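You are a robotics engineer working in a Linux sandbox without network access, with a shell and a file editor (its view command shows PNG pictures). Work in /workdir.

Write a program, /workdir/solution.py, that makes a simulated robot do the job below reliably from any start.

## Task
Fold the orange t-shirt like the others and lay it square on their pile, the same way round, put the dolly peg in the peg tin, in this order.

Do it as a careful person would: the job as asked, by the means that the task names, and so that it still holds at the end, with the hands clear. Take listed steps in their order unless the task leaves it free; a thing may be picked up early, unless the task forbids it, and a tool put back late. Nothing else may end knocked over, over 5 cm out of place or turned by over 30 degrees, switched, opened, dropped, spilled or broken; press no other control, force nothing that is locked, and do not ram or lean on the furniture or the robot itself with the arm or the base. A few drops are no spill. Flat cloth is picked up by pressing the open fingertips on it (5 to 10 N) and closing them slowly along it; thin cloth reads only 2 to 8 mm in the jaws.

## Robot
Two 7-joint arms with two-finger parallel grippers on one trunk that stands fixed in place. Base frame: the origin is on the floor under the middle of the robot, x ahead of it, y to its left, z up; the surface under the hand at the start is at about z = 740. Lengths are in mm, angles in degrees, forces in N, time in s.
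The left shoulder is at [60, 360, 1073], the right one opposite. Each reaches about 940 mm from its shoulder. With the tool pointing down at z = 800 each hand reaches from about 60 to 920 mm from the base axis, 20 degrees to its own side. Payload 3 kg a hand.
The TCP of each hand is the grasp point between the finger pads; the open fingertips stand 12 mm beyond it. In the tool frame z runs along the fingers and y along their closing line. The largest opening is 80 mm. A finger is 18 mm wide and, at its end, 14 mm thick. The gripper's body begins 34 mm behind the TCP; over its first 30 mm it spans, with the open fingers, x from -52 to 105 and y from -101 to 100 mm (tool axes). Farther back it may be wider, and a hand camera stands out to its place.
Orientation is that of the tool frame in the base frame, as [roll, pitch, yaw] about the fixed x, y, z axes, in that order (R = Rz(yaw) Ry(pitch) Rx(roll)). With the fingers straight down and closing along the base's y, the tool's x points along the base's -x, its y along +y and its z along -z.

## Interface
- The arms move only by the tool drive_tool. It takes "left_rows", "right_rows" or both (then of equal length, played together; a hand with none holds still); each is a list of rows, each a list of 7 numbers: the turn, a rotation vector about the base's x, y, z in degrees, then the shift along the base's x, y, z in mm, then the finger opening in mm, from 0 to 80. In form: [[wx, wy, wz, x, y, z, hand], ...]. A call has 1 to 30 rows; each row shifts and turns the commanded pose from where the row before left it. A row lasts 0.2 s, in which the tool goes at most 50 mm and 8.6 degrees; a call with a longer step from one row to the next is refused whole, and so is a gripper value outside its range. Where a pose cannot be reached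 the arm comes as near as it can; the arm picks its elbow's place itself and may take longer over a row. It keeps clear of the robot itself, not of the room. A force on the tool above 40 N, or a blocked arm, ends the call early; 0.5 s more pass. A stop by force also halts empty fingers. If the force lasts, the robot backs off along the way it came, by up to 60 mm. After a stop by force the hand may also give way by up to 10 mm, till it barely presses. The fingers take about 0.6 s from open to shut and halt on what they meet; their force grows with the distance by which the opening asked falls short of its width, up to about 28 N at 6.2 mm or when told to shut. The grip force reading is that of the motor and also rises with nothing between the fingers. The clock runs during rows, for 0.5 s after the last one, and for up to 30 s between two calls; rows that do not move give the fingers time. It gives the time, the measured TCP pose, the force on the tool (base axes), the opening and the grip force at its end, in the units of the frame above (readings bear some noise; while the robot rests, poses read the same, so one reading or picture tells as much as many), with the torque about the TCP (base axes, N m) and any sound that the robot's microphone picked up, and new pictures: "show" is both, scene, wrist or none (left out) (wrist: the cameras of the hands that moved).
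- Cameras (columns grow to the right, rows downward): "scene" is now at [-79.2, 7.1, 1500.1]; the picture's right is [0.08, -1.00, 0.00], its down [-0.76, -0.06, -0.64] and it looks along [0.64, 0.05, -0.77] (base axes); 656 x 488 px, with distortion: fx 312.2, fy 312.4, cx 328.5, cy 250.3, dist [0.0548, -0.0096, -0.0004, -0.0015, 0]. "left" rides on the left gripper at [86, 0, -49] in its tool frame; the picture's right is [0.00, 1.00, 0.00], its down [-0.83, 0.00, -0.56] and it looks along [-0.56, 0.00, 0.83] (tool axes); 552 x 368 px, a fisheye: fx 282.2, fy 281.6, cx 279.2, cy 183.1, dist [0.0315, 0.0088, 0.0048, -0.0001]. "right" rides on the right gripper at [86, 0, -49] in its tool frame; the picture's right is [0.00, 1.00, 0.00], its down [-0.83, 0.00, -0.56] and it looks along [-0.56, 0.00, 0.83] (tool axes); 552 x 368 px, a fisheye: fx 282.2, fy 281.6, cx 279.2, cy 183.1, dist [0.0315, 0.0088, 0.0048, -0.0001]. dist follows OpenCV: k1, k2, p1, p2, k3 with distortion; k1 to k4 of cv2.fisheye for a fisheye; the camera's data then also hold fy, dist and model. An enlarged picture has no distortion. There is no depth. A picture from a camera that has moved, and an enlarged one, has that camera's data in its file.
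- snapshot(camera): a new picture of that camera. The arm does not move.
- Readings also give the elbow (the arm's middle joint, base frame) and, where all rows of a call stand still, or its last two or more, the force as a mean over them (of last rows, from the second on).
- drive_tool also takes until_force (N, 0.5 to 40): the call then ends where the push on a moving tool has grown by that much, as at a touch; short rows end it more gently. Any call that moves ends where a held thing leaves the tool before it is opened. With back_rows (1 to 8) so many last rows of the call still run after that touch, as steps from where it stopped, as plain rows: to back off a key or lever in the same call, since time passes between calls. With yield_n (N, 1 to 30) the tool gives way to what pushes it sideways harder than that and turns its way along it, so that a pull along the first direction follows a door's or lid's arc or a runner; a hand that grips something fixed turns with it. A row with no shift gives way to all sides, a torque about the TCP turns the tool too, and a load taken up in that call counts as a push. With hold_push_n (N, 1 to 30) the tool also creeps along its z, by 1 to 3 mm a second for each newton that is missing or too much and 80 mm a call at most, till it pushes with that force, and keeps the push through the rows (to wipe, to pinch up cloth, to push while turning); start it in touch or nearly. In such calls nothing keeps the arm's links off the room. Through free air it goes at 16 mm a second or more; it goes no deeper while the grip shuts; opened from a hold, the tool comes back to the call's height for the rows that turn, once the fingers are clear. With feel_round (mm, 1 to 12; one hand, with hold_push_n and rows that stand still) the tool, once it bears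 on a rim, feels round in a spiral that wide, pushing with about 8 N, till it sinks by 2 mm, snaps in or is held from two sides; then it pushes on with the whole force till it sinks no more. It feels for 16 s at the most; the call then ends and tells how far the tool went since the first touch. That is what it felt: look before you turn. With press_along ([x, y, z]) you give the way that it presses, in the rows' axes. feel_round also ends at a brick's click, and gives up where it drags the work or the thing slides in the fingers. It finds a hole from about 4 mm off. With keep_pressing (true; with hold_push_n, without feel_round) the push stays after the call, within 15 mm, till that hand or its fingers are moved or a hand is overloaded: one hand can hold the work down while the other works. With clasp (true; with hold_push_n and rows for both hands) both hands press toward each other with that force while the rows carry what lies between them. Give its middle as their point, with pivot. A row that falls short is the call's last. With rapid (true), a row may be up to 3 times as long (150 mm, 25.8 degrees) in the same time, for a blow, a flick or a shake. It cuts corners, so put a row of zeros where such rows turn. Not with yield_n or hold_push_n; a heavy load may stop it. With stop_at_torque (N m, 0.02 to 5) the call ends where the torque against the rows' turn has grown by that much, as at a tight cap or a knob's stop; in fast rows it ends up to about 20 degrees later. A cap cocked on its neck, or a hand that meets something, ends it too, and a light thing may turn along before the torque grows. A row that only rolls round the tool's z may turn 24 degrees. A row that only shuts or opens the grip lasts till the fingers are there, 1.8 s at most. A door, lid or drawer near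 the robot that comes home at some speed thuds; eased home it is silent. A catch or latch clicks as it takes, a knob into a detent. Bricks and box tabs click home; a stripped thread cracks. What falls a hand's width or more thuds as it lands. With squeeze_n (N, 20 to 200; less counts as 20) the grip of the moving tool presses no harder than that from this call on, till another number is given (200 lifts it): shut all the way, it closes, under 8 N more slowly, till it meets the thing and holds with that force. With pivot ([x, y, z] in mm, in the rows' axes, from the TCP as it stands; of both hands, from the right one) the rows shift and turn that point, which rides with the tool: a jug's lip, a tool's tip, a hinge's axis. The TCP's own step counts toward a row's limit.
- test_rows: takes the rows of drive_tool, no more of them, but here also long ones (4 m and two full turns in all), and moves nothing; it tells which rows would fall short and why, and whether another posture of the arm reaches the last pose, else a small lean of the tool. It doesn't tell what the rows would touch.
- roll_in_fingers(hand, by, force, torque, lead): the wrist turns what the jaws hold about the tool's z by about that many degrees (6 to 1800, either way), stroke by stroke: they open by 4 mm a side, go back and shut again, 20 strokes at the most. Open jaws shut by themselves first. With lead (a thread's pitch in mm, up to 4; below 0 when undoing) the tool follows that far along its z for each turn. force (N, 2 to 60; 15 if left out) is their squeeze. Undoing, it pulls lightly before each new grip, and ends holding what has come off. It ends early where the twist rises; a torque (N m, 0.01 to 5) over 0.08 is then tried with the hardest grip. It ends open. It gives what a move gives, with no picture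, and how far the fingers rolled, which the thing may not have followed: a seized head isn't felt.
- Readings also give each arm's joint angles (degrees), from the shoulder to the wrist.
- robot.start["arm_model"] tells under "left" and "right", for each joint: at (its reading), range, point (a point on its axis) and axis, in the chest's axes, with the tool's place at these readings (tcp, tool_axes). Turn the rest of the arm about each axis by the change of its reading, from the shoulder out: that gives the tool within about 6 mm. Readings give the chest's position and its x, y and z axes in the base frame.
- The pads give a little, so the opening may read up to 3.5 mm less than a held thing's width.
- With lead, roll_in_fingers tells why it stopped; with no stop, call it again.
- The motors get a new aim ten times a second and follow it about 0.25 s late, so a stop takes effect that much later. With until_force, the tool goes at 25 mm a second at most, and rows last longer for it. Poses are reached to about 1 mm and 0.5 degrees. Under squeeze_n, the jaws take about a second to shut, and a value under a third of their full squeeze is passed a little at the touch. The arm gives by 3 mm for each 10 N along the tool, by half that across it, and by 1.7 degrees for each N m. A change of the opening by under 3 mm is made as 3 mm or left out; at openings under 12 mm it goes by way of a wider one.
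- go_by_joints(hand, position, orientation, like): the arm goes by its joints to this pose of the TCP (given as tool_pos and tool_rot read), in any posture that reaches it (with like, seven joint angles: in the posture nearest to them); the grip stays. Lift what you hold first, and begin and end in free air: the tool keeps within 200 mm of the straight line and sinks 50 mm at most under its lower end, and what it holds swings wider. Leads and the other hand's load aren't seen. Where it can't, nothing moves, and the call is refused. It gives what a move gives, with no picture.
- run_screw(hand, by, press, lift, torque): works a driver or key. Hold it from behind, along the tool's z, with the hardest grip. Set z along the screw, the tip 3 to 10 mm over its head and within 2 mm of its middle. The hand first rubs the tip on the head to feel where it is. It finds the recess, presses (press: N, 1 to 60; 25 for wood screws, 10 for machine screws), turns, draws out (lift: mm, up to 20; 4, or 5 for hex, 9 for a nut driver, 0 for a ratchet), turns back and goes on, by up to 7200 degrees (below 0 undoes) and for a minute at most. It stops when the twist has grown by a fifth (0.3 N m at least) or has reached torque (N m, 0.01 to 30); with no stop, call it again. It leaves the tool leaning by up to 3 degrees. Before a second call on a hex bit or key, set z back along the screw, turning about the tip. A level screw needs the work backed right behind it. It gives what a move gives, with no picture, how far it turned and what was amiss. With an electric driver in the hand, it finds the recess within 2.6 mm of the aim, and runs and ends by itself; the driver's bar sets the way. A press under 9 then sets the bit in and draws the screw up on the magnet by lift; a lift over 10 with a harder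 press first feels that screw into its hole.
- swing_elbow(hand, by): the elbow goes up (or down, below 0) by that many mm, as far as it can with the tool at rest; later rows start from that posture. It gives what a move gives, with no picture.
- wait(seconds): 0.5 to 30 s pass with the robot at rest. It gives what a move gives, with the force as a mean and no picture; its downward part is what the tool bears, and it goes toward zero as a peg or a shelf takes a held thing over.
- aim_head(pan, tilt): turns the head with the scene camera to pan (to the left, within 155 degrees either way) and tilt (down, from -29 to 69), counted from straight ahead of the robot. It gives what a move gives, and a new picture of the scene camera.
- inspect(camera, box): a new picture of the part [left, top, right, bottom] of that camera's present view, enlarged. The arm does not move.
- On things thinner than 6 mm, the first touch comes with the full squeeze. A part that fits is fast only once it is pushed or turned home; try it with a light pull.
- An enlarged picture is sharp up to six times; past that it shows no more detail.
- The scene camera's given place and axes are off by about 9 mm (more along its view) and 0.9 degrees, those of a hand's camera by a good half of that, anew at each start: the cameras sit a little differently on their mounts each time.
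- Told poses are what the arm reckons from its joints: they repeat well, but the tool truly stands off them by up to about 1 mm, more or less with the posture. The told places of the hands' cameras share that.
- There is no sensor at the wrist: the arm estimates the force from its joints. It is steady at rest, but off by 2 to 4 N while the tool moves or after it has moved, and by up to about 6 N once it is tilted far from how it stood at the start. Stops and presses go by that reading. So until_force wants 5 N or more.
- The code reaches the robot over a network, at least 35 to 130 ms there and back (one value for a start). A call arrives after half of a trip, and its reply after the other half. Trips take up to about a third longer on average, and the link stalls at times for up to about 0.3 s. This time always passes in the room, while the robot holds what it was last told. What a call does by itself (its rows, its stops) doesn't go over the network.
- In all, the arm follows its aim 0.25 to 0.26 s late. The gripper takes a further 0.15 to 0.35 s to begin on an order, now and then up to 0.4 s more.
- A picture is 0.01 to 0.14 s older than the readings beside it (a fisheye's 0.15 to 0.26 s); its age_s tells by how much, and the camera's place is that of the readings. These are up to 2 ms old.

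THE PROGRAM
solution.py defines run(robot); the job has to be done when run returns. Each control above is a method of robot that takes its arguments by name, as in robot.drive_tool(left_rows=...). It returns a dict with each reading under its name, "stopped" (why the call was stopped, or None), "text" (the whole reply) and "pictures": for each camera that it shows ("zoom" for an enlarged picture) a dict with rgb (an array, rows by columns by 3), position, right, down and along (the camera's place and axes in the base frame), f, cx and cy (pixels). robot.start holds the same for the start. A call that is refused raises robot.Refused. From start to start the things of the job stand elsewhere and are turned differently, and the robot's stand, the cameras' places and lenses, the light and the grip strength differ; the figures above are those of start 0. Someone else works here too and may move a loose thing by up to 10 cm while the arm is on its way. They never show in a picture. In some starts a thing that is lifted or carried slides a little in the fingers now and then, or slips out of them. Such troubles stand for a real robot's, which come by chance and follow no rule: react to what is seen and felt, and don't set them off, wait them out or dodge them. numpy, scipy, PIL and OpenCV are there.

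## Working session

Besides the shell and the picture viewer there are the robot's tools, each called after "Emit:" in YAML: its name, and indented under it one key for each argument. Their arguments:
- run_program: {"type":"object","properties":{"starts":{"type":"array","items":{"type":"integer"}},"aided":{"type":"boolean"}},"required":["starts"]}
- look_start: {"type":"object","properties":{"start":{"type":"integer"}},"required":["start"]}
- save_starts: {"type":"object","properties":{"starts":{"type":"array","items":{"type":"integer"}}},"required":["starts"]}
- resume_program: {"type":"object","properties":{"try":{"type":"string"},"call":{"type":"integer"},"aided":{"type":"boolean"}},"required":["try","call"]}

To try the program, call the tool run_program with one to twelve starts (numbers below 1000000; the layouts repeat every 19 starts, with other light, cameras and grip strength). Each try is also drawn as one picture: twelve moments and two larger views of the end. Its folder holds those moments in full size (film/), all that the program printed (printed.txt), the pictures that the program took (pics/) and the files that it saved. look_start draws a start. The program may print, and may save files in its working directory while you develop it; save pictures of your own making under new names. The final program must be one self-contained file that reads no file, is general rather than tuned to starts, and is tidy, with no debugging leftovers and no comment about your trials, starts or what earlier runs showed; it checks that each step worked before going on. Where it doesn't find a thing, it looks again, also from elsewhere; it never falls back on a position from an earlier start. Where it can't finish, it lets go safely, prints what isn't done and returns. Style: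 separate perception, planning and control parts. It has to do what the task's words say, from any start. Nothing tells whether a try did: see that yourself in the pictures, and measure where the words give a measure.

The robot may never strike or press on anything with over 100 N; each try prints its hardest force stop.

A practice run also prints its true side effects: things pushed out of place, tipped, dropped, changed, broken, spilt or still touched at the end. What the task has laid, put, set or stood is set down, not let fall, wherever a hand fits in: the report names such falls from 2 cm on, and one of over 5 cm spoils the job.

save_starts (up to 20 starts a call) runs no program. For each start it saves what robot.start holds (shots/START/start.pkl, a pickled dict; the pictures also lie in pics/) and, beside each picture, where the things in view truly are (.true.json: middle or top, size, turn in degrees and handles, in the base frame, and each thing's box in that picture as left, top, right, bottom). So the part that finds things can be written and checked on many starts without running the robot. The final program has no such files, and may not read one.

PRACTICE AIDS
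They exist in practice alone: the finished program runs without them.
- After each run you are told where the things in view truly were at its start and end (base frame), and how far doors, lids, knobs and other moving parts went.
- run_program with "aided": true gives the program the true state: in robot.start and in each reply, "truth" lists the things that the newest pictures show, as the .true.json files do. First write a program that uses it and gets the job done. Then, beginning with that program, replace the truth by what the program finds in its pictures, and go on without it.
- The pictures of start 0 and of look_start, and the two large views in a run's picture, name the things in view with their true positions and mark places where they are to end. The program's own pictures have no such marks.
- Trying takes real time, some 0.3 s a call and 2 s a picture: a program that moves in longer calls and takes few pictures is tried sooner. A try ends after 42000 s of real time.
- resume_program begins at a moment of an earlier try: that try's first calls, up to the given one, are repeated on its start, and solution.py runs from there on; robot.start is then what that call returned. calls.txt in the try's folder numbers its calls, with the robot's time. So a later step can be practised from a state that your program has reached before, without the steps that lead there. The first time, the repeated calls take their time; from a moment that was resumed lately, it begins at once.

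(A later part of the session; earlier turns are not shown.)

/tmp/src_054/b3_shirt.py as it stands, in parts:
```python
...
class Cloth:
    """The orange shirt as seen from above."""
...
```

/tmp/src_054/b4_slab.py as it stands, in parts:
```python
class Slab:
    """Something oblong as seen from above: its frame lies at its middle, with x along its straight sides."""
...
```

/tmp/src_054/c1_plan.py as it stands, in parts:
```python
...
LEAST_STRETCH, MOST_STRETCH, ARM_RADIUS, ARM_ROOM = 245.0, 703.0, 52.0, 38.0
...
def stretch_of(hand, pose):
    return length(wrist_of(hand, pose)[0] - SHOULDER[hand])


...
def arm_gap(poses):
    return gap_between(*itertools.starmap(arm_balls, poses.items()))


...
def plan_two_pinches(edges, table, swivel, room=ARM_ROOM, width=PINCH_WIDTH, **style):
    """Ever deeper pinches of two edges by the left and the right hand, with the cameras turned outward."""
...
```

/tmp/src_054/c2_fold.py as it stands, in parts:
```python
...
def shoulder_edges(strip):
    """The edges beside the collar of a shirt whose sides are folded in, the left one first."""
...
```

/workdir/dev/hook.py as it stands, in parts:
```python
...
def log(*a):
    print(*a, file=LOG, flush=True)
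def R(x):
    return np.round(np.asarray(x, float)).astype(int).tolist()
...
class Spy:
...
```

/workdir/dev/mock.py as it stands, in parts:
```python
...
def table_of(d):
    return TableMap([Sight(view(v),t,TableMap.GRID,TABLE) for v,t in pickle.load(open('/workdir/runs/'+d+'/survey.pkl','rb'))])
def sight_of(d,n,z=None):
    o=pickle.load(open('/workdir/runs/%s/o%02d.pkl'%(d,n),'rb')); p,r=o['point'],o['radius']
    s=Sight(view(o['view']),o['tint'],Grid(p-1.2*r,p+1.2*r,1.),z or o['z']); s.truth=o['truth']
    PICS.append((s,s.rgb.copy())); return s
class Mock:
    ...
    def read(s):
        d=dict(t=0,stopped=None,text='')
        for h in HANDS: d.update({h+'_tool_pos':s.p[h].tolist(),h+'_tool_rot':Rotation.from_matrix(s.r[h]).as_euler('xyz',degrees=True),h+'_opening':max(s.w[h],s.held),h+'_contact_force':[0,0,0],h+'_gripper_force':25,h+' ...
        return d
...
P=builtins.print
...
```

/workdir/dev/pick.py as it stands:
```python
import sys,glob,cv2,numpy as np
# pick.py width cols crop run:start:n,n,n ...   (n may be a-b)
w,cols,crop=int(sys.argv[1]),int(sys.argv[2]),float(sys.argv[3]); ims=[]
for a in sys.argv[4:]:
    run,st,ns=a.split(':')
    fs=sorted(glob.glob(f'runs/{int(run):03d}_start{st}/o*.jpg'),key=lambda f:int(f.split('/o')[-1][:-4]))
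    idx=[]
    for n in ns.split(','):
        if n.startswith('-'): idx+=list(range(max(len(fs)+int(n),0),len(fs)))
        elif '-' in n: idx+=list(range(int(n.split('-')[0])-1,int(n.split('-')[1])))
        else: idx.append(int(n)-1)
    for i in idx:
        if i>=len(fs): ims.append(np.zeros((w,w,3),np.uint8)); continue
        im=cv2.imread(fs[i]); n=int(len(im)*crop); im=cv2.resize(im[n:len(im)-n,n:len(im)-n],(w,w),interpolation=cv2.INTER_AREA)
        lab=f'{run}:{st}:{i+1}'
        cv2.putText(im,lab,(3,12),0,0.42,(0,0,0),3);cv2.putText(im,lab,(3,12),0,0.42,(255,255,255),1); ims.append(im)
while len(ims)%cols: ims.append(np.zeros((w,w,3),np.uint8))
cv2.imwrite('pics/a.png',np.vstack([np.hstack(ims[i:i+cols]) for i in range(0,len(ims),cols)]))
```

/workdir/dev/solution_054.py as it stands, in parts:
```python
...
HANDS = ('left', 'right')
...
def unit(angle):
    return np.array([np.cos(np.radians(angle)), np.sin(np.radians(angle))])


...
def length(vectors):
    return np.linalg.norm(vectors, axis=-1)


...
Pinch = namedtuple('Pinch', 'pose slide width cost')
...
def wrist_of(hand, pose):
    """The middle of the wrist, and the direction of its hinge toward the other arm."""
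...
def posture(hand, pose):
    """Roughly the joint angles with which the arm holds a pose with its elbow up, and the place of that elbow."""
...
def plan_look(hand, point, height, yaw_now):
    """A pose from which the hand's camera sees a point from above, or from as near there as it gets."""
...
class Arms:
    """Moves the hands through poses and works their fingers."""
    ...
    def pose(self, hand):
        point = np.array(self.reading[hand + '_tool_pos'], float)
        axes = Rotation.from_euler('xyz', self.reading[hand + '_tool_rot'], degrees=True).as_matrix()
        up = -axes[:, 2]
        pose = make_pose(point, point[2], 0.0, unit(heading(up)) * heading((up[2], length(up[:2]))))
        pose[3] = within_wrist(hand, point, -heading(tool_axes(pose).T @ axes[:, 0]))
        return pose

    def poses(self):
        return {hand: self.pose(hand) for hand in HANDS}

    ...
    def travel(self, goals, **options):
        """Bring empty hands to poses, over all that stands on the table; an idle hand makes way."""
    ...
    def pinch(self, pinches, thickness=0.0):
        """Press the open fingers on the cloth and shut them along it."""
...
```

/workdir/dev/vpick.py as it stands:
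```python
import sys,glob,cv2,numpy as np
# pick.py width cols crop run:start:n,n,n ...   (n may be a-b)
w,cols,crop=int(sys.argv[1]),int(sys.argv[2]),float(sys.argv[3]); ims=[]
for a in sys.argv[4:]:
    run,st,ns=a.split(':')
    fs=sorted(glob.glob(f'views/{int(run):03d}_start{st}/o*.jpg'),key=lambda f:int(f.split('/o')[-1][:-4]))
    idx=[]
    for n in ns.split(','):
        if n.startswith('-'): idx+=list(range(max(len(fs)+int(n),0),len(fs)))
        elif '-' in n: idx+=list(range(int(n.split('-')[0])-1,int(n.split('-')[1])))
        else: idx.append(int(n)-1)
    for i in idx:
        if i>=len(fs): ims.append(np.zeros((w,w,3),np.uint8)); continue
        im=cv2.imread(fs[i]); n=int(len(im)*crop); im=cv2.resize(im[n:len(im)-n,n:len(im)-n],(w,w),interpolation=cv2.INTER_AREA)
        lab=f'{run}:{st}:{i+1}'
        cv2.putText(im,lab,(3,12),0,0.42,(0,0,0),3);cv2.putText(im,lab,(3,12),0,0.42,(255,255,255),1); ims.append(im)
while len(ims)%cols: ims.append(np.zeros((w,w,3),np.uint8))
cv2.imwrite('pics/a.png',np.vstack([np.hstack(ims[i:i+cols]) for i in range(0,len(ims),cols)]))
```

View /workdir/pics/a.png

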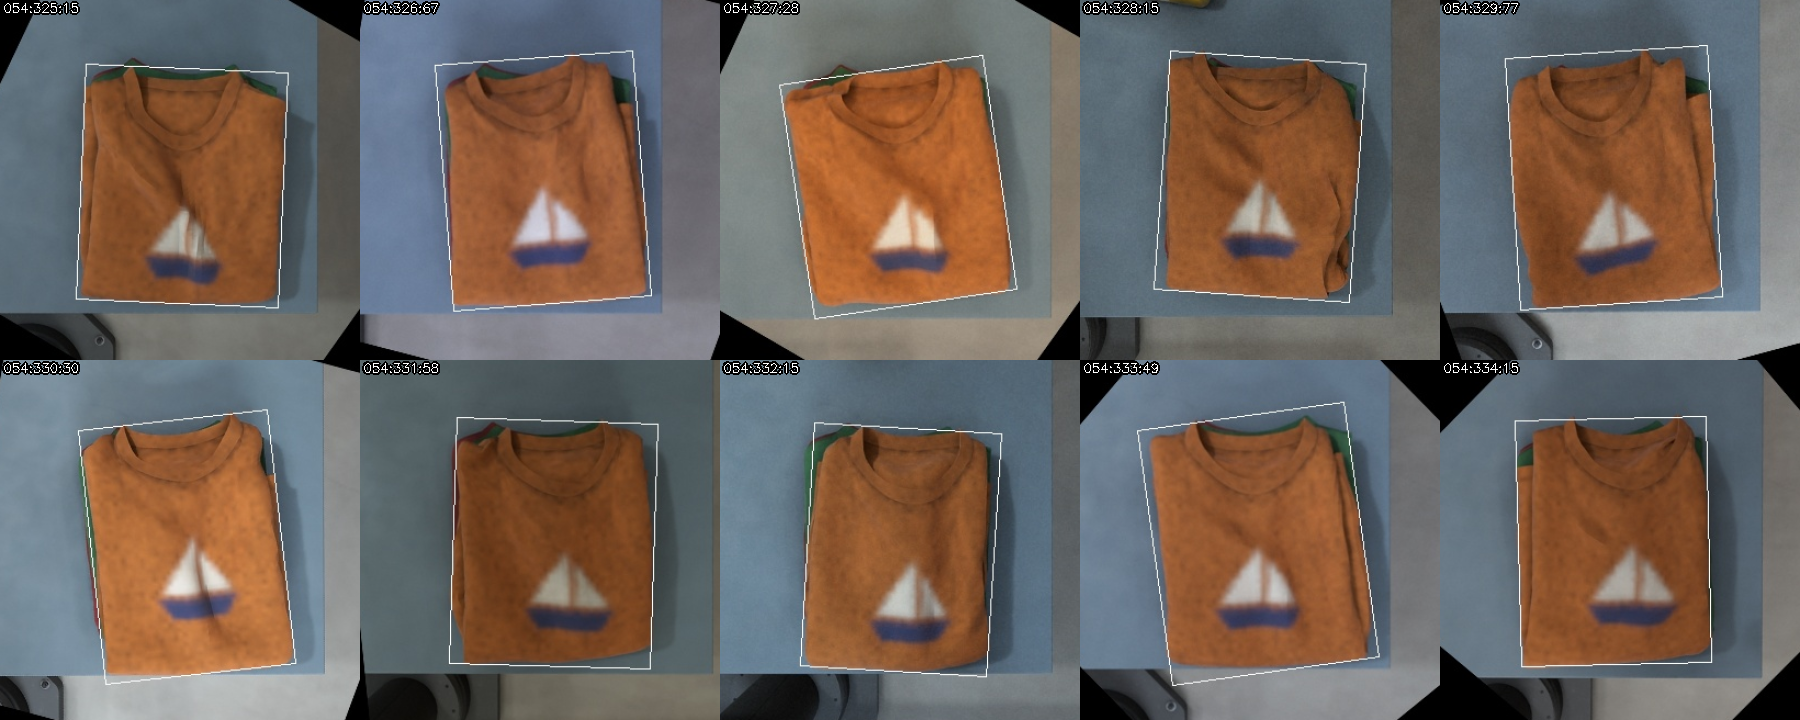

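```bash
cd /workdir; head -3 runs/054_start329/calls.txt | cut -c1-300; for s in 326 329 331; do echo == $s; grep -n -i "stop\|left the tool\|thud" runs/054_start$s/calls.txt | grep -v "as much as was asked" | cut -c1-260 | head -20; done; tail -22 views/054_start329/log.txt; tail -12 views/054_start331/log.txt
```

```text
1 1.3 s drive_tool
2 3.5 s go_by_joints
3 6.5 s go_by_joints
== 326
== 329
== 331
LOOK 74 call 886 t 2069.1 H 440 pile
LOOK 75 call 894 t 2085.2 H 440 FOLD [221, 182] full 0.876 bulge 2 neckline [56, 16] creased 0.028 off [4, 281] -1.6 edge 285
LOOK 76 call 906 t 2106.7 H 440 ONPILE [229, 185] full 0.860 bulge 5 neckline [53, 14] creased 0.000 off [6, 7] 0.3 edge 13
LOOK 77 call 914 t 2119.6 H 440 ONPILE [229, 184] full 0.879 bulge 4 neckline [54, 12] creased 0.000 off [2, 5] 0.3 edge 8
LOOK 78 call 917 t 2124.0 H 380 
LOOK 79 call 920 t 2127.5 H 380 
LOOK 80 call 923 t 2131.0 H 380 
LOOK 81 call 926 t 2134.0 H 380 
LOOK 82 call 929 t 2136.8 H 380 
LOOK 83 call 932 t 2140.4 H 380 
LOOK 84 call 935 t 2143.4 H 380 
LOOK 85 call 938 t 2147.6 H 380 
LOOK 86 call 941 t 2151.1 H 380 
LOOK 87 call 945 t 2161.5 H 380 
LOOK 88 call 948 t 2165.0 H 380 
LOOK 89 call 951 t 2169.4 H 380 
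LOOK 90 call 954 t 2173.5 H 380 
LOOK 91 call 966 t 2199.2 H 380 
LOOK 92 call 970 t 2208.2 H 380 
LOOK 93 call 977 t 2225.3 H 150 
LOOK 94 call 983 t 2234.2 H 380 
LOOK 95 call 985 t 2235.5 H 380 
LOOK 56 call 634 t 1421.3 H 440 FOLD [223, 179] full 0.895 bulge 3 neckline [61, 4] creased 0.004 off [-5, 267] 3.3 edge 274
LOOK 57 call 646 t 1446.7 H 440 ONPILE [224, 187] full 0.831 bulge 13 neckline [61, 0] creased 0.008 off [1, -8] 0.7 edge 14
LOOK 58 call 654 t 1459.8 H 440 ONPILE [224, 183] full 0.866 bulge 6 neckline [57, -4] creased 0.000 off [-4, -12] -3.1 edge 21
LOOK 59 call 657 t 1463.8 H 380 
LOOK 60 call 661 t 1473.5 H 380 
LOOK 61 call 673 t 1498.2 H 380 
LOOK 62 call 677 t 1507.9 H 380 
LOOK 63 call 687 t 1527.3 H 380 
LOOK 64 call 690 t 1529.7 H 380 
LOOK 65 call 695 t 1540.4 H 150 
LOOK 66 call 701 t 1550.0 H 380 
LOOK 67 call 703 t 1551.2 H 380 
```

View /workdir/runs/054_start329/film.png

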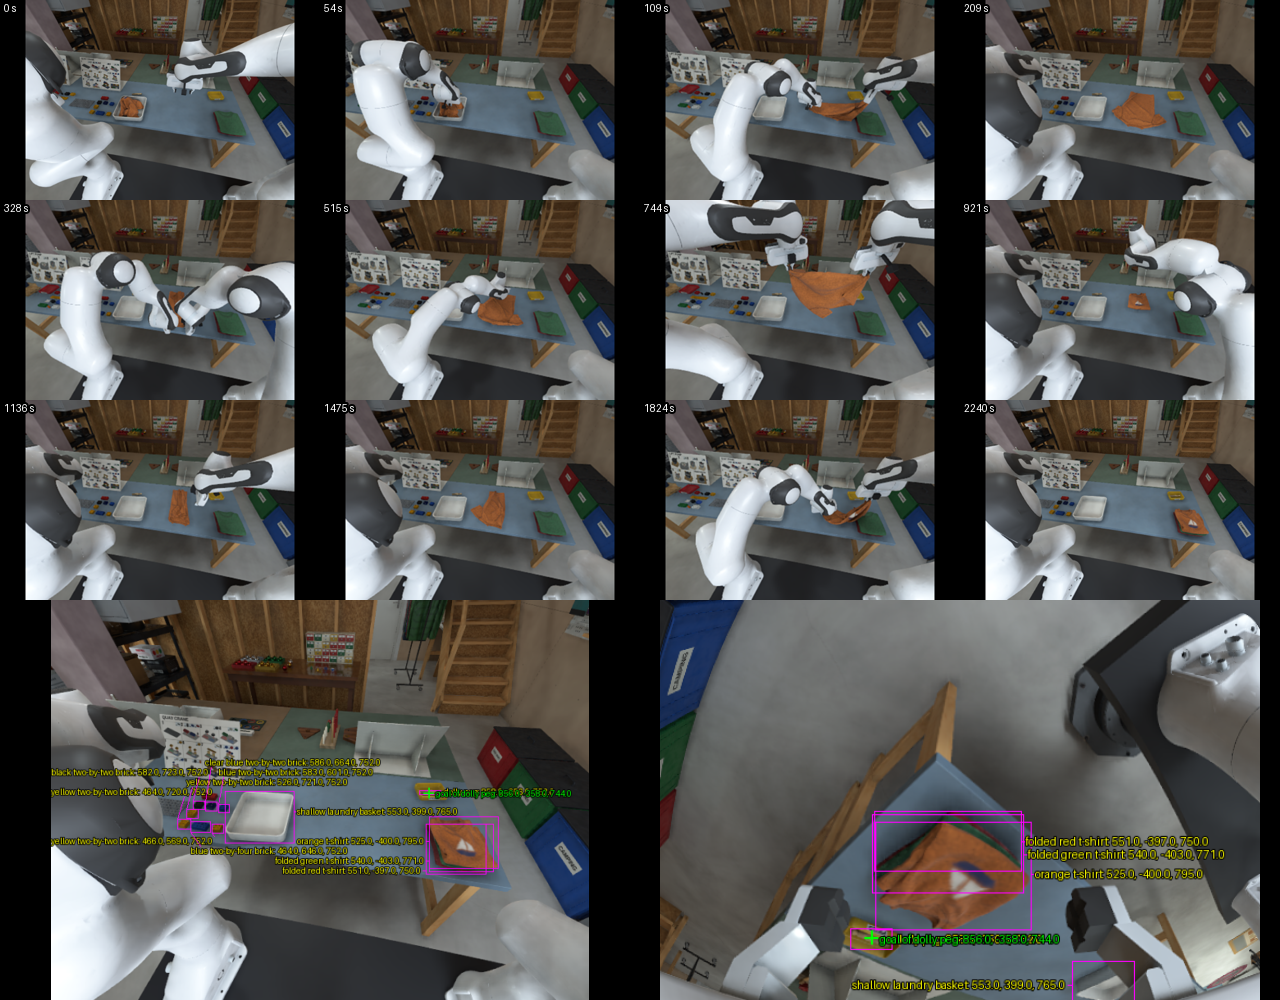

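```bash
cd /workdir; cat views/054_start329/log.txt | cut -c1-60 | head -62; sed -n 120,175p runs/054_start329/calls.txt | tr '\n' ';'; ls runs/054_start329 runs/054_start329/film; cat dev/mock.py | head -40; cat dev/hook.py | head -90
```

```text
LOOK 1 call 20 t 39.8 H 440 PILE [538, -402] 3.2 [217, 179]
LOOK 2 call 24 t 48.5 H 400 
LOOK 3 call 36 t 76.5 H 520 
LOOK 4 call 45 t 100.2 H 420 
LOOK 5 call 59 t 132.5 H 520 
LOOK 6 call 74 t 174.5 H 520 
LOOK 7 call 87 t 205.3 H 520 
LOOK 8 call 100 t 235.1 H 520 
LOOK 9 call 111 t 255.1 H 520 
LOOK 10 call 124 t 286.5 H 520 
LOOK 11 call 148 t 344.0 H 520 
LOOK 12 call 157 t 371.3 H 420 
LOOK 13 call 172 t 407.6 H 520 
LOOK 14 call 192 t 457.0 H 520 
LOOK 15 call 207 t 496.2 H 520 
LOOK 16 call 220 t 527.1 H 520 
LOOK 17 call 233 t 557.1 H 520 
LOOK 18 call 244 t 578.4 H 520 
LOOK 19 call 257 t 608.9 H 520 
LOOK 20 call 270 t 638.7 H 440 FOLD [215, 205] full 0.887 bu
LOOK 21 call 273 t 641.8 H 520 
LOOK 22 call 282 t 668.6 H 420 
LOOK 23 call 296 t 701.5 H 520 
LOOK 24 call 305 t 727.5 H 420 
LOOK 25 call 319 t 762.3 H 520 
LOOK 26 call 334 t 802.6 H 520 
LOOK 27 call 347 t 832.8 H 520 
LOOK 28 call 358 t 852.1 H 520 
LOOK 29 call 369 t 871.3 H 520 
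LOOK 30 call 380 t 891.8 H 520 
LOOK 31 call 393 t 921.9 H 440 FOLD [212, 203] full 0.856 bu
LOOK 32 call 396 t 924.8 H 520 
LOOK 33 call 405 t 951.1 H 420 
LOOK 34 call 419 t 984.3 H 520 
LOOK 35 call 434 t 1025.6 H 520 
LOOK 36 call 447 t 1055.4 H 520 
LOOK 37 call 461 t 1091.3 H 520 
LOOK 38 call 472 t 1111.2 H 520 
LOOK 39 call 483 t 1131.1 H 520 
LOOK 40 call 497 t 1170.7 H 440 FOLD [229, 194] full 0.858 b
LOOK 41 call 500 t 1175.5 H 440 pile
LOOK 42 call 508 t 1192.5 H 440 FOLD [227, 195] full 0.847 b
LOOK 43 call 520 t 1213.9 H 440 ONPILE [213, 212] full 0.859
LOOK 44 call 528 t 1227.1 H 440 ONPILE [221, 212] full 0.850
LOOK 45 call 531 t 1230.7 H 520 
LOOK 46 call 550 t 1272.9 H 400 
LOOK 47 call 563 t 1307.0 H 520 
LOOK 48 call 573 t 1334.2 H 420 
LOOK 49 call 587 t 1368.5 H 520 
LOOK 50 call 602 t 1409.5 H 520 
LOOK 51 call 613 t 1430.3 H 520 
LOOK 52 call 624 t 1449.2 H 520 
LOOK 53 call 637 t 1480.2 H 520 
LOOK 54 call 650 t 1510.8 H 520 
LOOK 55 call 665 t 1552.7 H 520 
LOOK 56 call 674 t 1578.8 H 420 
LOOK 57 call 688 t 1615.0 H 520 
LOOK 58 call 703 t 1656.9 H 520 
LOOK 59 call 716 t 1689.1 H 520 
LOOK 60 call 728 t 1709.2 H 520 
LOOK 61 call 739 t 1729.1 H 520 
LOOK 62 call 750 t 1749.7 H 520 
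120 278.5 s drive_tool;121 281.0 s go_by_joints;122 285.4 s go_by_joints;123 286.4 s drive_tool;124 286.5 s inspect;125 290.2 s go_by_joints;126 293.6 s go_by_joints;127 296.2 s drive_tool;128 298.6 s drive_tool;129 301.4 s drive_tool;130 302.1 s drive_tool;131 303.5 s drive_tool;132 304.8 s drive_tool;133 307.5 s drive_tool;134 310.0 s go_by_joints;135 313.3 s go_by_joints;136 316.9 s go_by_joints;137 320.3 s go_by_joints;138 323.1 s drive_tool;139 325.6 s drive_tool;140 327.7 s drive_tool;141 329.1 s drive_tool;142 330.5 s drive_tool;143 332.1 s drive_tool;144 334.5 s go_by_joints;145 337.9 s go_by_joints;146 342.4 s go_by_joints;147 343.9 s drive_tool;148 344.0 s inspect;149 350.1 s go_by_joints;150 352.0 s drive_tool;151 354.4 s drive_tool;152 357.0 s drive_tool;153 361.2 s drive_tool;154 366.4 s drive_tool;155 370.0 s go_by_joints;156 371.0 s drive_tool;157 371.3 s inspect;158 374.1 s go_by_joints;159 375.9 s drive_tool;160 378.3 s drive_tool;161 380.9 s drive_tool;162 381.9 s drive_tool;163 385.5 s drive_tool;164 390.1 s drive_tool;165 394.0 s drive_tool;166 395.2 s drive_tool;167 397.2 s drive_tool;168 398.9 s drive_tool;169 403.3 s go_by_joints;170 405.7 s go_by_joints;171 407.4 s drive_tool;172 407.6 s inspect;173 414.8 s go_by_joints;174 418.0 s go_by_joints;175 419.8 s drive_tool;runs/054_start329:
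calls.txt
film
film.png
pics
printed.txt
solution.py

runs/054_start329/film:
00_0s.png
01_54s.png
02_109s.png
03_209s.png
04_328s.png
05_515s.png
06_744s.png
07_921s.png
08_1136s.png
09_1475s.png
10_1824s.png
11_2240s.png
import os,sys,glob,pickle
os.makedirs('/tmp/mock',exist_ok=True); os.chdir('/tmp/mock')
exec(''.join(open(f).read() for f in sorted(glob.glob('/workdir/src/*.py'))+['/workdir/dev/hook.py']))
def view(d):
    v=View.__new__(View); v.__dict__.update(d); return v
def table_of(d):
    return TableMap([Sight(view(v),t,TableMap.GRID,TABLE) for v,t in pickle.load(open('/workdir/runs/'+d+'/survey.pkl','rb'))])
def sight_of(d,n,z=None):
    o=pickle.load(open('/workdir/runs/%s/o%02d.pkl'%(d,n),'rb')); p,r=o['point'],o['radius']
    s=Sight(view(o['view']),o['tint'],Grid(p-1.2*r,p+1.2*r,1.),z or o['z']); s.truth=o['truth']
    PICS.append((s,s.rgb.copy())); return s
class Mock:
    class Refused(Exception): pass
    def __init__(s):
        s.p={h:PARKING[h][:3].copy() for h in HANDS}; s.r={h:tool_axes(PARKING[h]) for h in HANDS}; s.w=dict.fromkeys(HANDS,80.); s.start=s.read()
    def read(s):
        d=dict(t=0,stopped=None,text='')
        for h in HANDS: d.update({h+'_tool_pos':s.p[h].tolist(),h+'_tool_rot':Rotation.from_matrix(s.r[h]).as_euler('xyz',degrees=True),h+'_opening':max(s.w[h],s.held),h+'_contact_force':[0,0,0],h+'_gripper_force':25,h+'_joint angles':[0]*7})
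        return d
    held=2.4
    def drive_tool(s,**k):
        for h in HANDS:
            for row in k.get(h+'_rows',[]):
                assert length(row[:3])<=8.6 and length(row[3:6])<=50,row
                s.p[h]=s.p[h]+row[3:6]; s.r[h]=Rotation.from_rotvec(row[:3],degrees=True).as_matrix()@s.r[h]; s.w[h]=row[6]
                if 'until_force' in k: break
        return s.read()
    def go_by_joints(s,hand,position,orientation,like):
        s.p[hand]=np.array(position); s.r[hand]=Rotation.from_euler('xyz',orientation,degrees=True).as_matrix(); return s.read()
SWING_LOG=1e9
class MockEyes:
    def __init__(s,d,ns): s.d,s.ns=d,list(ns)
    def look(s,*a,**k):
        if not s.ns: raise StopIteration
        return sight_of(s.d,s.ns.pop(0))
import builtins,re
P=builtins.print
def looks_of(d):
    out={}; n=0
    for l in open(f'/workdir/runs/{d}/log.txt'):
# ---- dev hooks
import pickle, time, traceback
LOG = open('log.txt', 'w'); T0 = time.time(); PICS = []
np.set_printoptions(precision=1, suppress=True, linewidth=200)
def log(*a):
    print(*a, file=LOG, flush=True)
def R(x):
    return np.round(np.asarray(x, float)).astype(int).tolist()
_drive = Arms.drive
def drive(self, steps, **o):
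    try:
        _drive(self, steps, **o)
    finally:
        r = self.reading
        who = [f.name for f in traceback.extract_stack()[-7:-1] if f.name not in ('follow', 'run', '<module>', 'wrapped')][-3:]
        log('t=%.0f/%.0f' % (r['t'], time.time() - T0), '.'.join(who), *['%s%s f%s w%.1f g%.0f' % (h[0], R(self.pose(h)), R(r[h + '_contact_force']), r[h + '_opening'], r[h + '_gripper_force']) for h in steps], (r['stopped'] or '')[:110])
Arms.drive = drive
_follow = Arms.follow
def follow(self, ways, **o):
    _follow(self, ways, **o)
    for h, w in ways.items():
        e = self.pose(h) - w[-1]
        if np.abs(e).max() > 8 and 'until_force' not in o: log('  SHORT', h, R(e), R(self.reading[h + '_joint angles']), 'gap %.0f' % arm_gap({h: self.pose(h) for h in HANDS}), [l[:200] for l in self.reading['text'].split(chr(10)) if 'short' in l or 'row' in l][:1])
Arms.follow = follow
class Spy:
    def __init__(self, robot): self._r = robot; self.truth = None; self.n = 0
    def __getattr__(self, k):
        f = getattr(self._r, k)
        if k in ('start', 'Refused'): return f
        def wrapped(**kw):
            try: r = f(**kw); self.n += 1
            except self._r.Refused as e: log('  REFUSED', k, str(e)[:250]); raise
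            if k == 'inspect': self.truth = r.get('truth')
            return r
        return wrapped
def flush():
    if PICS:
        s, im = PICS[-1]
        cv2.imwrite('o%02d.jpg' % len(PICS), im.transpose(1, 0, 2)[::-1, ::-1, ::-1])
def draw(points, colour, closed=True):
    if not PICS: return
    s, im = PICS[-1]
    if len(points): cv2.polylines(im, [np.round(s.grid.cells(points)).astype(np.int32)], closed, colour, 2)
    flush()
_look = Eyes.glance
def look(self, hand, point, radius, z, **k):
    s = _look(self, hand, point, radius, z, **k)
    if PICS: PICS[-1] = None
    PICS.append((s, s.rgb.copy())); flush()
    t = [t for t in self.arms.robot.truth or [] if 'orange' in t['name']]
    pickle.dump(dict(view=vars(s.view), tint=s.table_tint, point=point, radius=radius, z=z, truth=self.arms.robot.truth), open('o%02d.pkl' % len(PICS), 'wb'))
    log('LOOK', len(PICS), 'call', self.arms.robot.n, *([R(t[0]['own_corners']), R(t[0]['neck']), t[0]['lies_open'], t[0]['top_z']] if t else []))
    if t:
        for p, c in zip(t[0]['own_corners'] + [t[0]['neck']], ((0, 0, 255), (0, 255, 255), (255, 0, 255), (255, 255, 255), (0, 0, 0))):
            draw(np.array(p[:2]) + 5 * unit(np.arange(0, 360, 45)).T, c)
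    return s
Eyes.glance = look
_fit = LieFinder.fit
def fit(self, cloth, creased):
    lie, m = _fit(self, cloth, creased)
    log('  FIT', creased, np.array(lie), '%.2f %.2f misfit %.3f' % (lie.scale_x, lie.scale_y, m), 'area', len(cloth.points), 'print', cloth.print_shows)
    if creased or m < .15:
        for l in lie.layers(SHIRT): draw(l, (255, 255, 0) if creased else (255, 255, 255))
    return lie, m
LieFinder.fit = fit
_pinch = Arms.pinch
def pinch(self, pinches, **k):
    for p in pinches.values():
        d = p.slide / length(p.slide) * p.width / 2
        draw([p.pose[:2] - d, p.pose[:2] + d], (0, 255, 0))
    _pinch(self, pinches, **k)
Arms.pinch = pinch
_survey = Eyes.survey
def survey(self):
    t = _survey(self)
    log('MOUNTS', {h: np.round(m, 3).tolist() for h, m in self.mounts.items()}, {h: np.round(m.astype(float), 3).tolist() for h, m in self.table_tints.items()})
    pickle.dump([(vars(s.view), s.table_tint) for s in t.sights], open('survey.pkl', 'wb'))
    return t
Eyes.survey = survey
_lane = plan_lane
def plan_lane(table):
    l = _lane(table); log('  LANE', R(l.origin), l.angle)
    im = np.dstack([table.top * 120, table.things * 255, table.GRID.fill(l.to_table(SHIRT * (-1, 1) + (435, 0))) * 255]).astype(np.uint8)
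    cv2.imwrite('map.png', im.transpose(1, 0, 2)[::-1, ::-1])
    return l
def print(*a, file=None, **k):
    import builtins
    builtins.print(*a, file=file, **k)
    if file is None: log('PRINT', *a)
def resumed(robot):
```

```bash
cd /workdir; cat dev/hp2.py; cat dev/mk.sh
```

```text
exec(open('/workdir/dev/mock.py').read())
items=[]
for f in sorted(sum((glob.glob(f'/workdir/runs/{r}_*/log.txt') for r in sys.argv[1:]),[])):
    on=False; d=f.split('/')[3]
    for l in open(f):
        if l.startswith('LOOK'): n=int(l.split()[1])
        if l.startswith('STRIP'): on=True
        if l.startswith('PRINT'): on=False
        if on and 'pinch.pinch ' in l:
            m=re.findall(r'([lr])\[(.*?)\] f\[(.*?)\] w(\S+)',l)
            if float(m[0][3])>30: first=m; continue
            on=False
            if 'stopped' in l: continue
            s=sight_of(d,n); c=Cloth(s); PICS.clear()
            for (h,p,_,_),(_,q,_,w) in zip(first,m):
                p,q=(np.array(eval(x),float) for x in (p,q)); sg=1 if h=='l' else -1
                F=Frame(p[:2],p[3]+90*sg); g=Grid((-45,-45),(65,45),.6).points*(1,sg); cc=s.grid.cells(F.to_table(g)).astype(np.float32)
                im=np.clip(cv2.remap(s.rgb,cc,None,cv2.INTER_CUBIC)*1.5,0,255).astype(np.uint8)
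                for a,b in ((-34,-20),(20,34)): cv2.rectangle(im,(int((a+45)/.6),60),(int((b+45)/.6),90),(0,255,0),1)
                im=np.ascontiguousarray(im.transpose(1,0,2)[::-1,::-1,::-1])
                cv2.putText(im,'%s%s w%s z%d'%(d[-3:],h,w,q[2]-740),(2,178),0,.42,(255,255,255),1)
                items.append((float(w),im))
items.sort(key=lambda x:x[0]); ims=[x[1] for x in items]; ims=ims[:20]+ims[20::2]
while len(ims)%10: ims.append(ims[0]*0)
cv2.imwrite('/workdir/pics/a.png',np.vstack([np.hstack(ims[i:i+10]) for i in range(0,len(ims),10)]))
cd /workdir; cat src/*.py dev/hook.py $1 > solution.py; python -m py_compile solution.py; date
```

```bash
cd /workdir; sed -n 90,130p dev/hook.py; cat > /tmp/h.py <<'E'
exec(open('/workdir/dev/mock.py').read())
d='../views/054_start329'; table=table_of(d)
for n in (10,19,30,39,54,62,72):
    c=Cloth(sight_of(d,n)); strip=Slab(c.outline,0.0); e=shoulder_edges(strip)
    P(n,'strip',R(strip.frame.origin),R(strip.frame.angle),R(strip.size),'edges',[R(x.point) for x in e])
    for room in (1.4*ARM_ROOM,1.9*ARM_ROOM):
        for sw in (0,30):
            pl=plan_two_pinches(e,table,sw,room,width=44.,tilt=4.)
            if pl: break
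        for p in pl: P('   ',R(room),sw,{h:R(x.pose) for h,x in p.items()},'gap',R(arm_gap({h:x.pose for h,x in p.items()})),[R(stretch_of(h,x.pose)) for h,x in p.items()])
E
python /tmp/h.py; python dev/vpick.py 360 5 0.05 054:329:10 054:329:11 054:329:19 054:329:54 054:329:55 054:331:62 054:331:63 054:331:64 054:329:79 054:329:90
```

```text
def resumed(robot):
    """A bench rebuilt from the saved calibration whose hand positions match best."""
    import base64, zlib
    b = Bench.__new__(Bench); b.arms = arms = Arms(Spy(robot)); b.eyes = Eyes(arms)
    arms.jaws = {h: 0.0 if arms.opening(h) < 15 else arms.opening(h) if arms.opening(h) < 75 else OPEN for h in HANDS}
    b.table = t = b.eyes.survey()
    t._set_things(t.things & (depth_inside(~ndimage.binary_fill_holes(t.agreed('orange', 0.3)), t.GRID) > 20), t.low)
    b.lane = plan_lane(t)
    return b
_slab = Slab.__init__
def slab(self, outline, about=None):
    _slab(self, outline, about)
    log('  SLAB', R(self.frame.origin), '%.1f' % self.frame.angle, R(self.size), '%.3f' % self.fullness)
    if PICS: draw(self.frame.to_table(self.size / 2 * np.array([(1, 1), (1, -1), (-1, -1), (-1, 1)])), (255, 255, 255))
Slab.__init__ = slab
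_flap = plan_flap
def plan_flap(cloth, frame, side, half, flat):
    f = _flap(cloth, frame, side, half, flat)
    draw(frame.to_table([(0, half * side), (430, half * side)]), (0, 255, 255))
    if f: draw(f.target + 3 * unit(np.arange(0, 360, 45)).T, (0, 255, 0))
    log('  SIDES', R(frame.origin), '%.1f' % frame.angle, [R([reach_out(cloth, frame, s, d) for s in (40, 120, 200, 300, 380)]) for d in (1, -1)], f and (R(frame.from_table(f.edge.point)), R(frame.from_table(f.target))))
    return f
V = {}
_swing = Arms.swing
def swing(self, hand, pose):
    _swing(self, hand, pose)
    j = np.array(self.reading[hand + '_joint angles']); e = self.pose(hand) - pose
    if np.abs(j - posture(hand, pose)[0]).max() > SWING_LOG or np.abs(e).max() > 4: log('  SWING', hand, 't=%.0f' % self.reading['t'], R(pose), R(e), R(j), R(j - posture(hand, pose)[0]))
Arms.swing = swing
SWING_LOG = 35
_collar = find_collar
def find_collar(outline, rough):
    f, m = _collar(outline, rough); log('  COLLAR', R(f.origin), R(f.angle), '%.1f' % m)
    draw(f.to_table(COLLAR), (0, 255, 255), False)
    return f, m

_faults = faults_of_fold
def faults_of_fold(cloth, slab, pile, slack):
    f = _faults(cloth, slab, pile, slack); log('  JUDGE', slack, f)
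    return [] if V.get('lax') and slab.fullness > 0.75 else f
_shirt = Stacking.look_at_shirt
10 strip [650, 5] 4 [443, 165] edges [[430, 47], [440, -74]]
    53 0 {'left': [438, 48, 752, -86, -5, 15], 'right': [448, -73, 752, 94, -3, -15]} gap 53 [384, 382]
    53 0 {'left': [446, 49, 752, -86, -5, 15], 'right': [456, -72, 752, 94, -3, -15]} gap 53 [390, 389]
    53 0 {'left': [454, 49, 752, -86, -5, 15], 'right': [464, -72, 752, 94, -3, -15]} gap 53 [395, 396]
    72 0 {'left': [438, 48, 752, -86, -5, 18], 'right': [448, -73, 752, 94, -3, -18]} gap 60 [381, 380]
    72 0 {'left': [446, 49, 752, -86, -5, 18], 'right': [456, -72, 752, 94, -3, -18]} gap 60 [386, 386]
    72 0 {'left': [454, 49, 752, -86, -5, 18], 'right': [464, -72, 752, 94, -3, -18]} gap 60 [392, 393]
19 strip [654, 9] -5 [413, 195] edges [[472, 102], [443, -51]]
    53 0 {'left': [479, 101, 752, -95, -4, 0], 'right': [451, -52, 752, 85, -5, -12]} gap 56 [410, 396]
    53 0 {'left': [487, 101, 752, -95, -4, 0], 'right': [459, -52, 752, 85, -5, -12]} gap 54 [417, 402]
    53 0 {'left': [495, 100, 752, -95, -3, 6], 'right': [467, -53, 752, 85, -4, -6]} gap 52 [417, 417]
    72 0 {'left': [479, 101, 752, -95, -4, 3], 'right': [451, -52, 752, 85, -5, -18]} gap 74 [406, 389]
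    72 0 {'left': [487, 101, 752, -95, -3, 6], 'right': [459, -52, 752, 85, -5, -15]} gap 73 [410, 398]
    72 0 {'left': [495, 100, 752, -95, -3, 9], 'right': [467, -53, 752, 85, -5, -12]} gap 72 [414, 408]
30 strip [649, -19] 2 [431, 191] edges [[451, 47], [447, -90]]
    53 0 {'left': [459, 48, 752, -88, -4, 3], 'right': [455, -90, 752, 92, -4, -15]} gap 54 [420, 379]
    53 0 {'left': [467, 48, 752, -88, -4, 9], 'right': [463, -89, 752, 92, -4, -9]} gap 54 [416, 392]
    53 0 {'left': [475, 48, 752, -88, -4, 12], 'right': [471, -89, 752, 92, -4, -6]} gap 51 [418, 402]
    72 0 {'left': [459, 48, 752, -88, -5, 18], 'right': [455, -90, 752, 92, -4, -15]} gap 72 [398, 379]
    72 0 {'left': [467, 48, 752, -88, -5, 18], 'right': [463, -89, 752, 92, -4, -15]} gap 72 [404, 385]
    72 0 {'left': [475, 48, 752, -88, -5, 18], 'right': [471, -89, 752, 92, -4, -15]} gap 72 [411, 392]
39 strip [680, -14] 3 [442, 174] edges [[479, 44], [470, -90]]
    53 0 {'left': [487, 45, 752, -87, -5, 12], 'right': [478, -90, 752, 93, -4, -9]} gap 53 [428, 404]
    53 0 {'left': [495, 45, 752, -87, -5, 12], 'right': [486, -89, 752, 93, -4, -9]} gap 51 [435, 410]
    53 0 {'left': [503, 45, 752, -87, -4, 6], 'right': [494, -89, 752, 93, -3, -18]} gap 55 [450, 409]
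    72 0 {'left': [487, 45, 752, -87, -5, 18], 'right': [478, -90, 752, 93, -3, -18]} gap 73 [421, 395]
    72 0 {'left': [495, 45, 752, -87, -5, 18], 'right': [486, -89, 752, 93, -3, -18]} gap 73 [427, 402]
    72 0 {'left': [503, 45, 752, -87, -5, 18], 'right': [494, -89, 752, 93, -3, -18]} gap 73 [433, 409]
54 strip [640, 10] 1 [436, 166] edges [[434, 65], [423, -36]]
    53 0 {'left': [442, 65, 752, -89, -4, 18], 'right': [431, -35, 752, 91, -4, -18]} gap 39 [376, 385]
    53 0 {'left': [450, 65, 752, -89, -4, 18], 'right': [439, -35, 752, 91, -4, -18]} gap 39 [382, 391]
    53 0 {'left': [458, 65, 752, -89, -4, 18], 'right': [447, -35, 752, 91, -4, -18]} gap 39 [388, 397]
    72 0 {'left': [442, 65, 752, -89, -4, 18], 'right': [431, -35, 752, 91, -4, -18]} gap 39 [376, 385]
    72 0 {'left': [450, 65, 752, -89, -4, 18], 'right': [439, -35, 752, 91, -4, -18]} gap 39 [382, 391]
    72 0 {'left': [458, 65, 752, -89, -4, 18], 'right': [447, -35, 752, 91, -4, -18]} gap 39 [388, 397]
62 strip [658, -25] -1 [432, 182] edges [[447, 36], [451, -88]]
    53 0 {'left': [455, 35, 752, -91, -4, 12], 'right': [459, -88, 752, 89, -4, -15]} gap 51 [410, 381]
    53 0 {'left': [463, 35, 752, -91, -4, 12], 'right': [467, -88, 752, 89, -4, -15]} gap 51 [416, 388]
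    53 0 {'left': [471, 35, 752, -91, -4, 12], 'right': [475, -88, 752, 89, -4, -15]} gap 51 [423, 394]
    72 0 {'left': [455, 35, 752, -91, -4, 18], 'right': [459, -88, 752, 89, -4, -18]} gap 62 [403, 379]
    72 0 {'left': [463, 35, 752, -91, -4, 18], 'right': [467, -88, 752, 89, -4, -18]} gap 62 [409, 385]
    72 0 {'left': [471, 35, 752, -91, -4, 18], 'right': [475, -88, 752, 89, -4, -18]} gap 62 [416, 391]
72 strip [641, 0] 1 [437, 165] edges [[432, 54], [432, -61]]
    53 0 {'left': [440, 54, 752, -89, -4, 18], 'right': [440, -61, 752, 91, -4, -18]} gap 54 [380, 377]
    53 0 {'left': [448, 55, 752, -89, -4, 18], 'right': [448, -61, 752, 91, -4, -18]} gap 54 [386, 384]
    53 0 {'left': [456, 55, 752, -89, -4, 18], 'right': [456, -61, 752, 91, -4, -18]} gap 54 [392, 390]
    72 0 {'left': [440, 54, 752, -89, -4, 18], 'right': [440, -61, 752, 91, -4, -18]} gap 54 [380, 377]
    72 0 {'left': [448, 55, 752, -89, -4, 18], 'right': [448, -61, 752, 91, -4, -18]} gap 54 [386, 384]
    72 0 {'left': [456, 55, 752, -89, -4, 18], 'right': [456, -61, 752, 91, -4, -18]} gap 54 [392, 390]
```

View /workdir/pics/a.png

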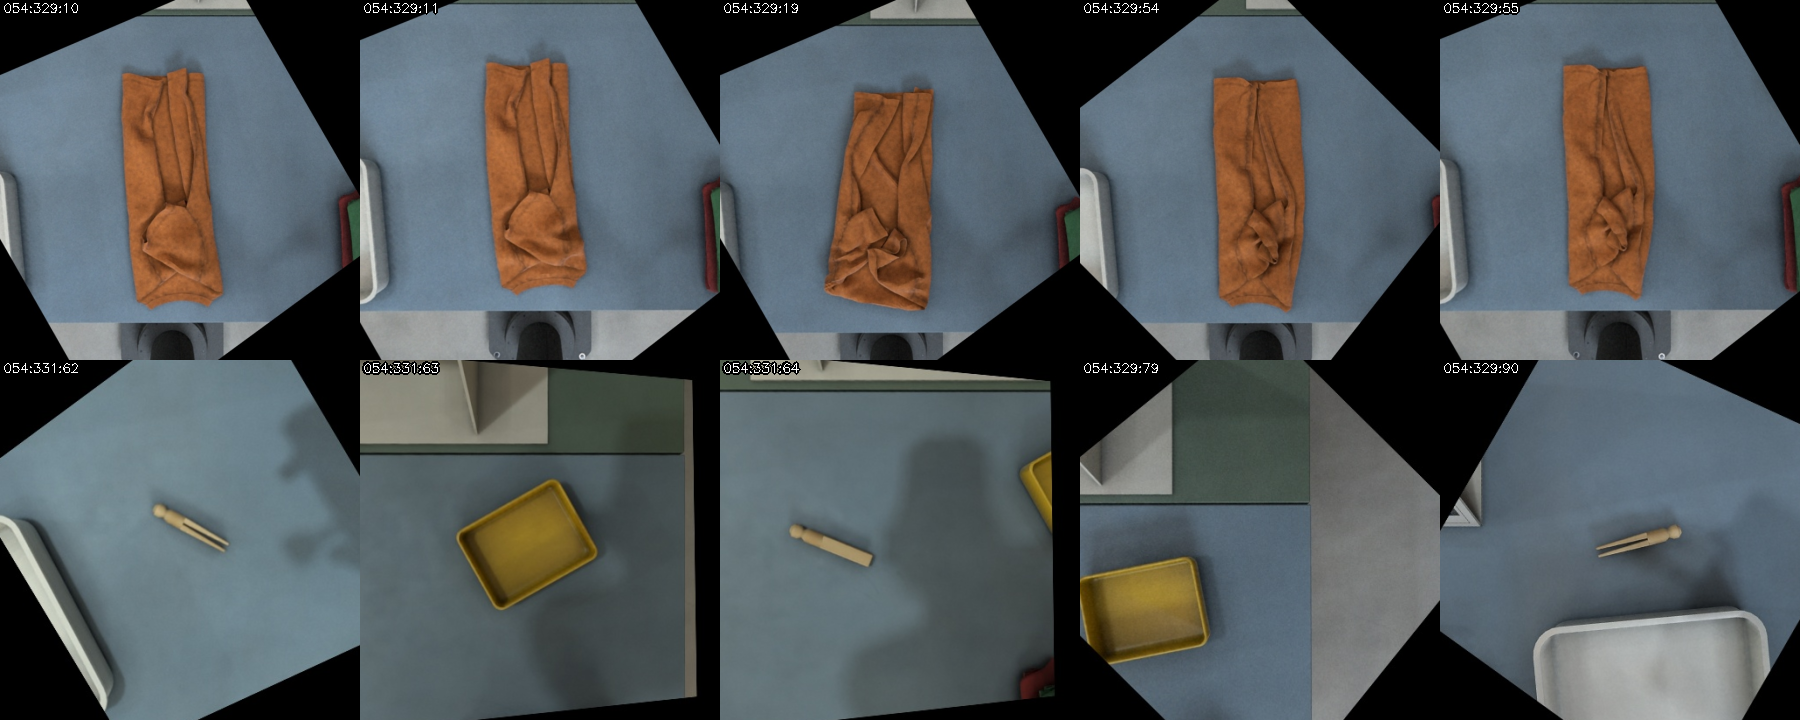

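View /workdir/runs/054_start329/film/04_328s.png

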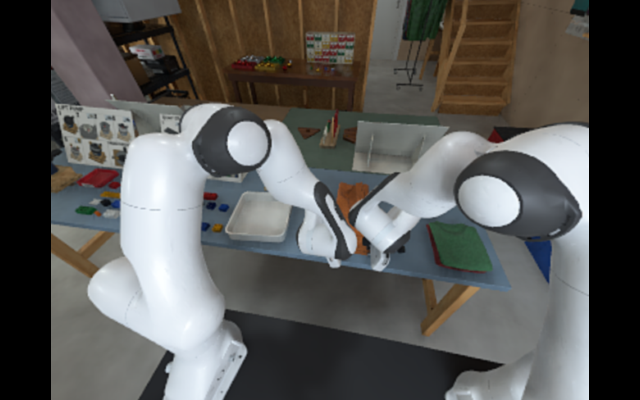

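```bash
cd /workdir
cat > dev/t17.py <<'E'
# shoulder pinch poses without cloth: real postures
def joints_of(robot, r, h):
    m = robot.start['arm_model'][h]; J = m['joints'] if 'joints' in m else [v for v in m.values() if isinstance(v, dict)]
    Rm, t, out = np.eye(3), np.zeros(3), []
    for j, q in zip(J, r[h + '_joint angles']):
        p, a = Rm @ np.array(j['point']) + t, Rm @ np.array(j['axis'])
        out.append((p + r['chest position'], a))
        Q = Rotation.from_rotvec(a / length(a) * (q - j['at']), degrees=True).as_matrix()
        Rm, t = Q @ Rm, Q @ (t - p) + p
    return out
def run(robot):
    log(robot.start['arm_model'])
    arms = Arms(Spy(robot))
    _d = Arms.drive
    def show(tag):
        r = arms.reading; J = {h: joints_of(robot, r, h) for h in HANDS}
        for h in HANDS:
            log('     ', tag, h[0], R(r[h + '_joint angles']), 'model', R(posture(h, arms.pose(h))[0]), 'elbow', R(r[h + '_elbow']), R(posture(h, arms.pose(h))[1]), 'wrist', R(J[h][5][0]), R(100 * J[h][5][1]), R(wrist_of(h, arms.pose(h))[0]), R(100 * wrist_of(h, arms.pose(h))[1]))
        log('      gap', R(arm_gap(arms.poses())))
    def d(self, steps, **o):
        try: _d(self, steps, **o)
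        finally:
            if len(steps) == 2: show('')
    Arms.drive = d
    for l, r_ in (([438, 48, 752, -86, -5, 15], [448, -73, 752, 94, -3, -15]), ([438, 48, 752, -86, -5, 18], [448, -73, 752, 94, -3, -18]), ([442, 65, 752, -89, -4, 18], [431, -35, 752, 91, -4, -18]), ([479, 101, 752, -95, -4, 0], [451, -52, 752, 85, -5, -12])):
        log('CASE', l, r_)
        try:
            arms.jaws = dict.fromkeys(HANDS, 50.)
            arms.travel({'right': plan_look('right', np.array([650., 0]), 520, 30)})
            arms.pinch({h: Pinch(np.array(p, float), 18 * unit(3), 44., 0) for h, p in zip(HANDS, (l, r_))}, thickness=3)
        except Setback as e: log('SETBACK', e)
        robot.snapshot(camera='scene')
E
sh dev/mk.sh dev/t17.py
```

```text
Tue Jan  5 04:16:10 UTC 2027
```

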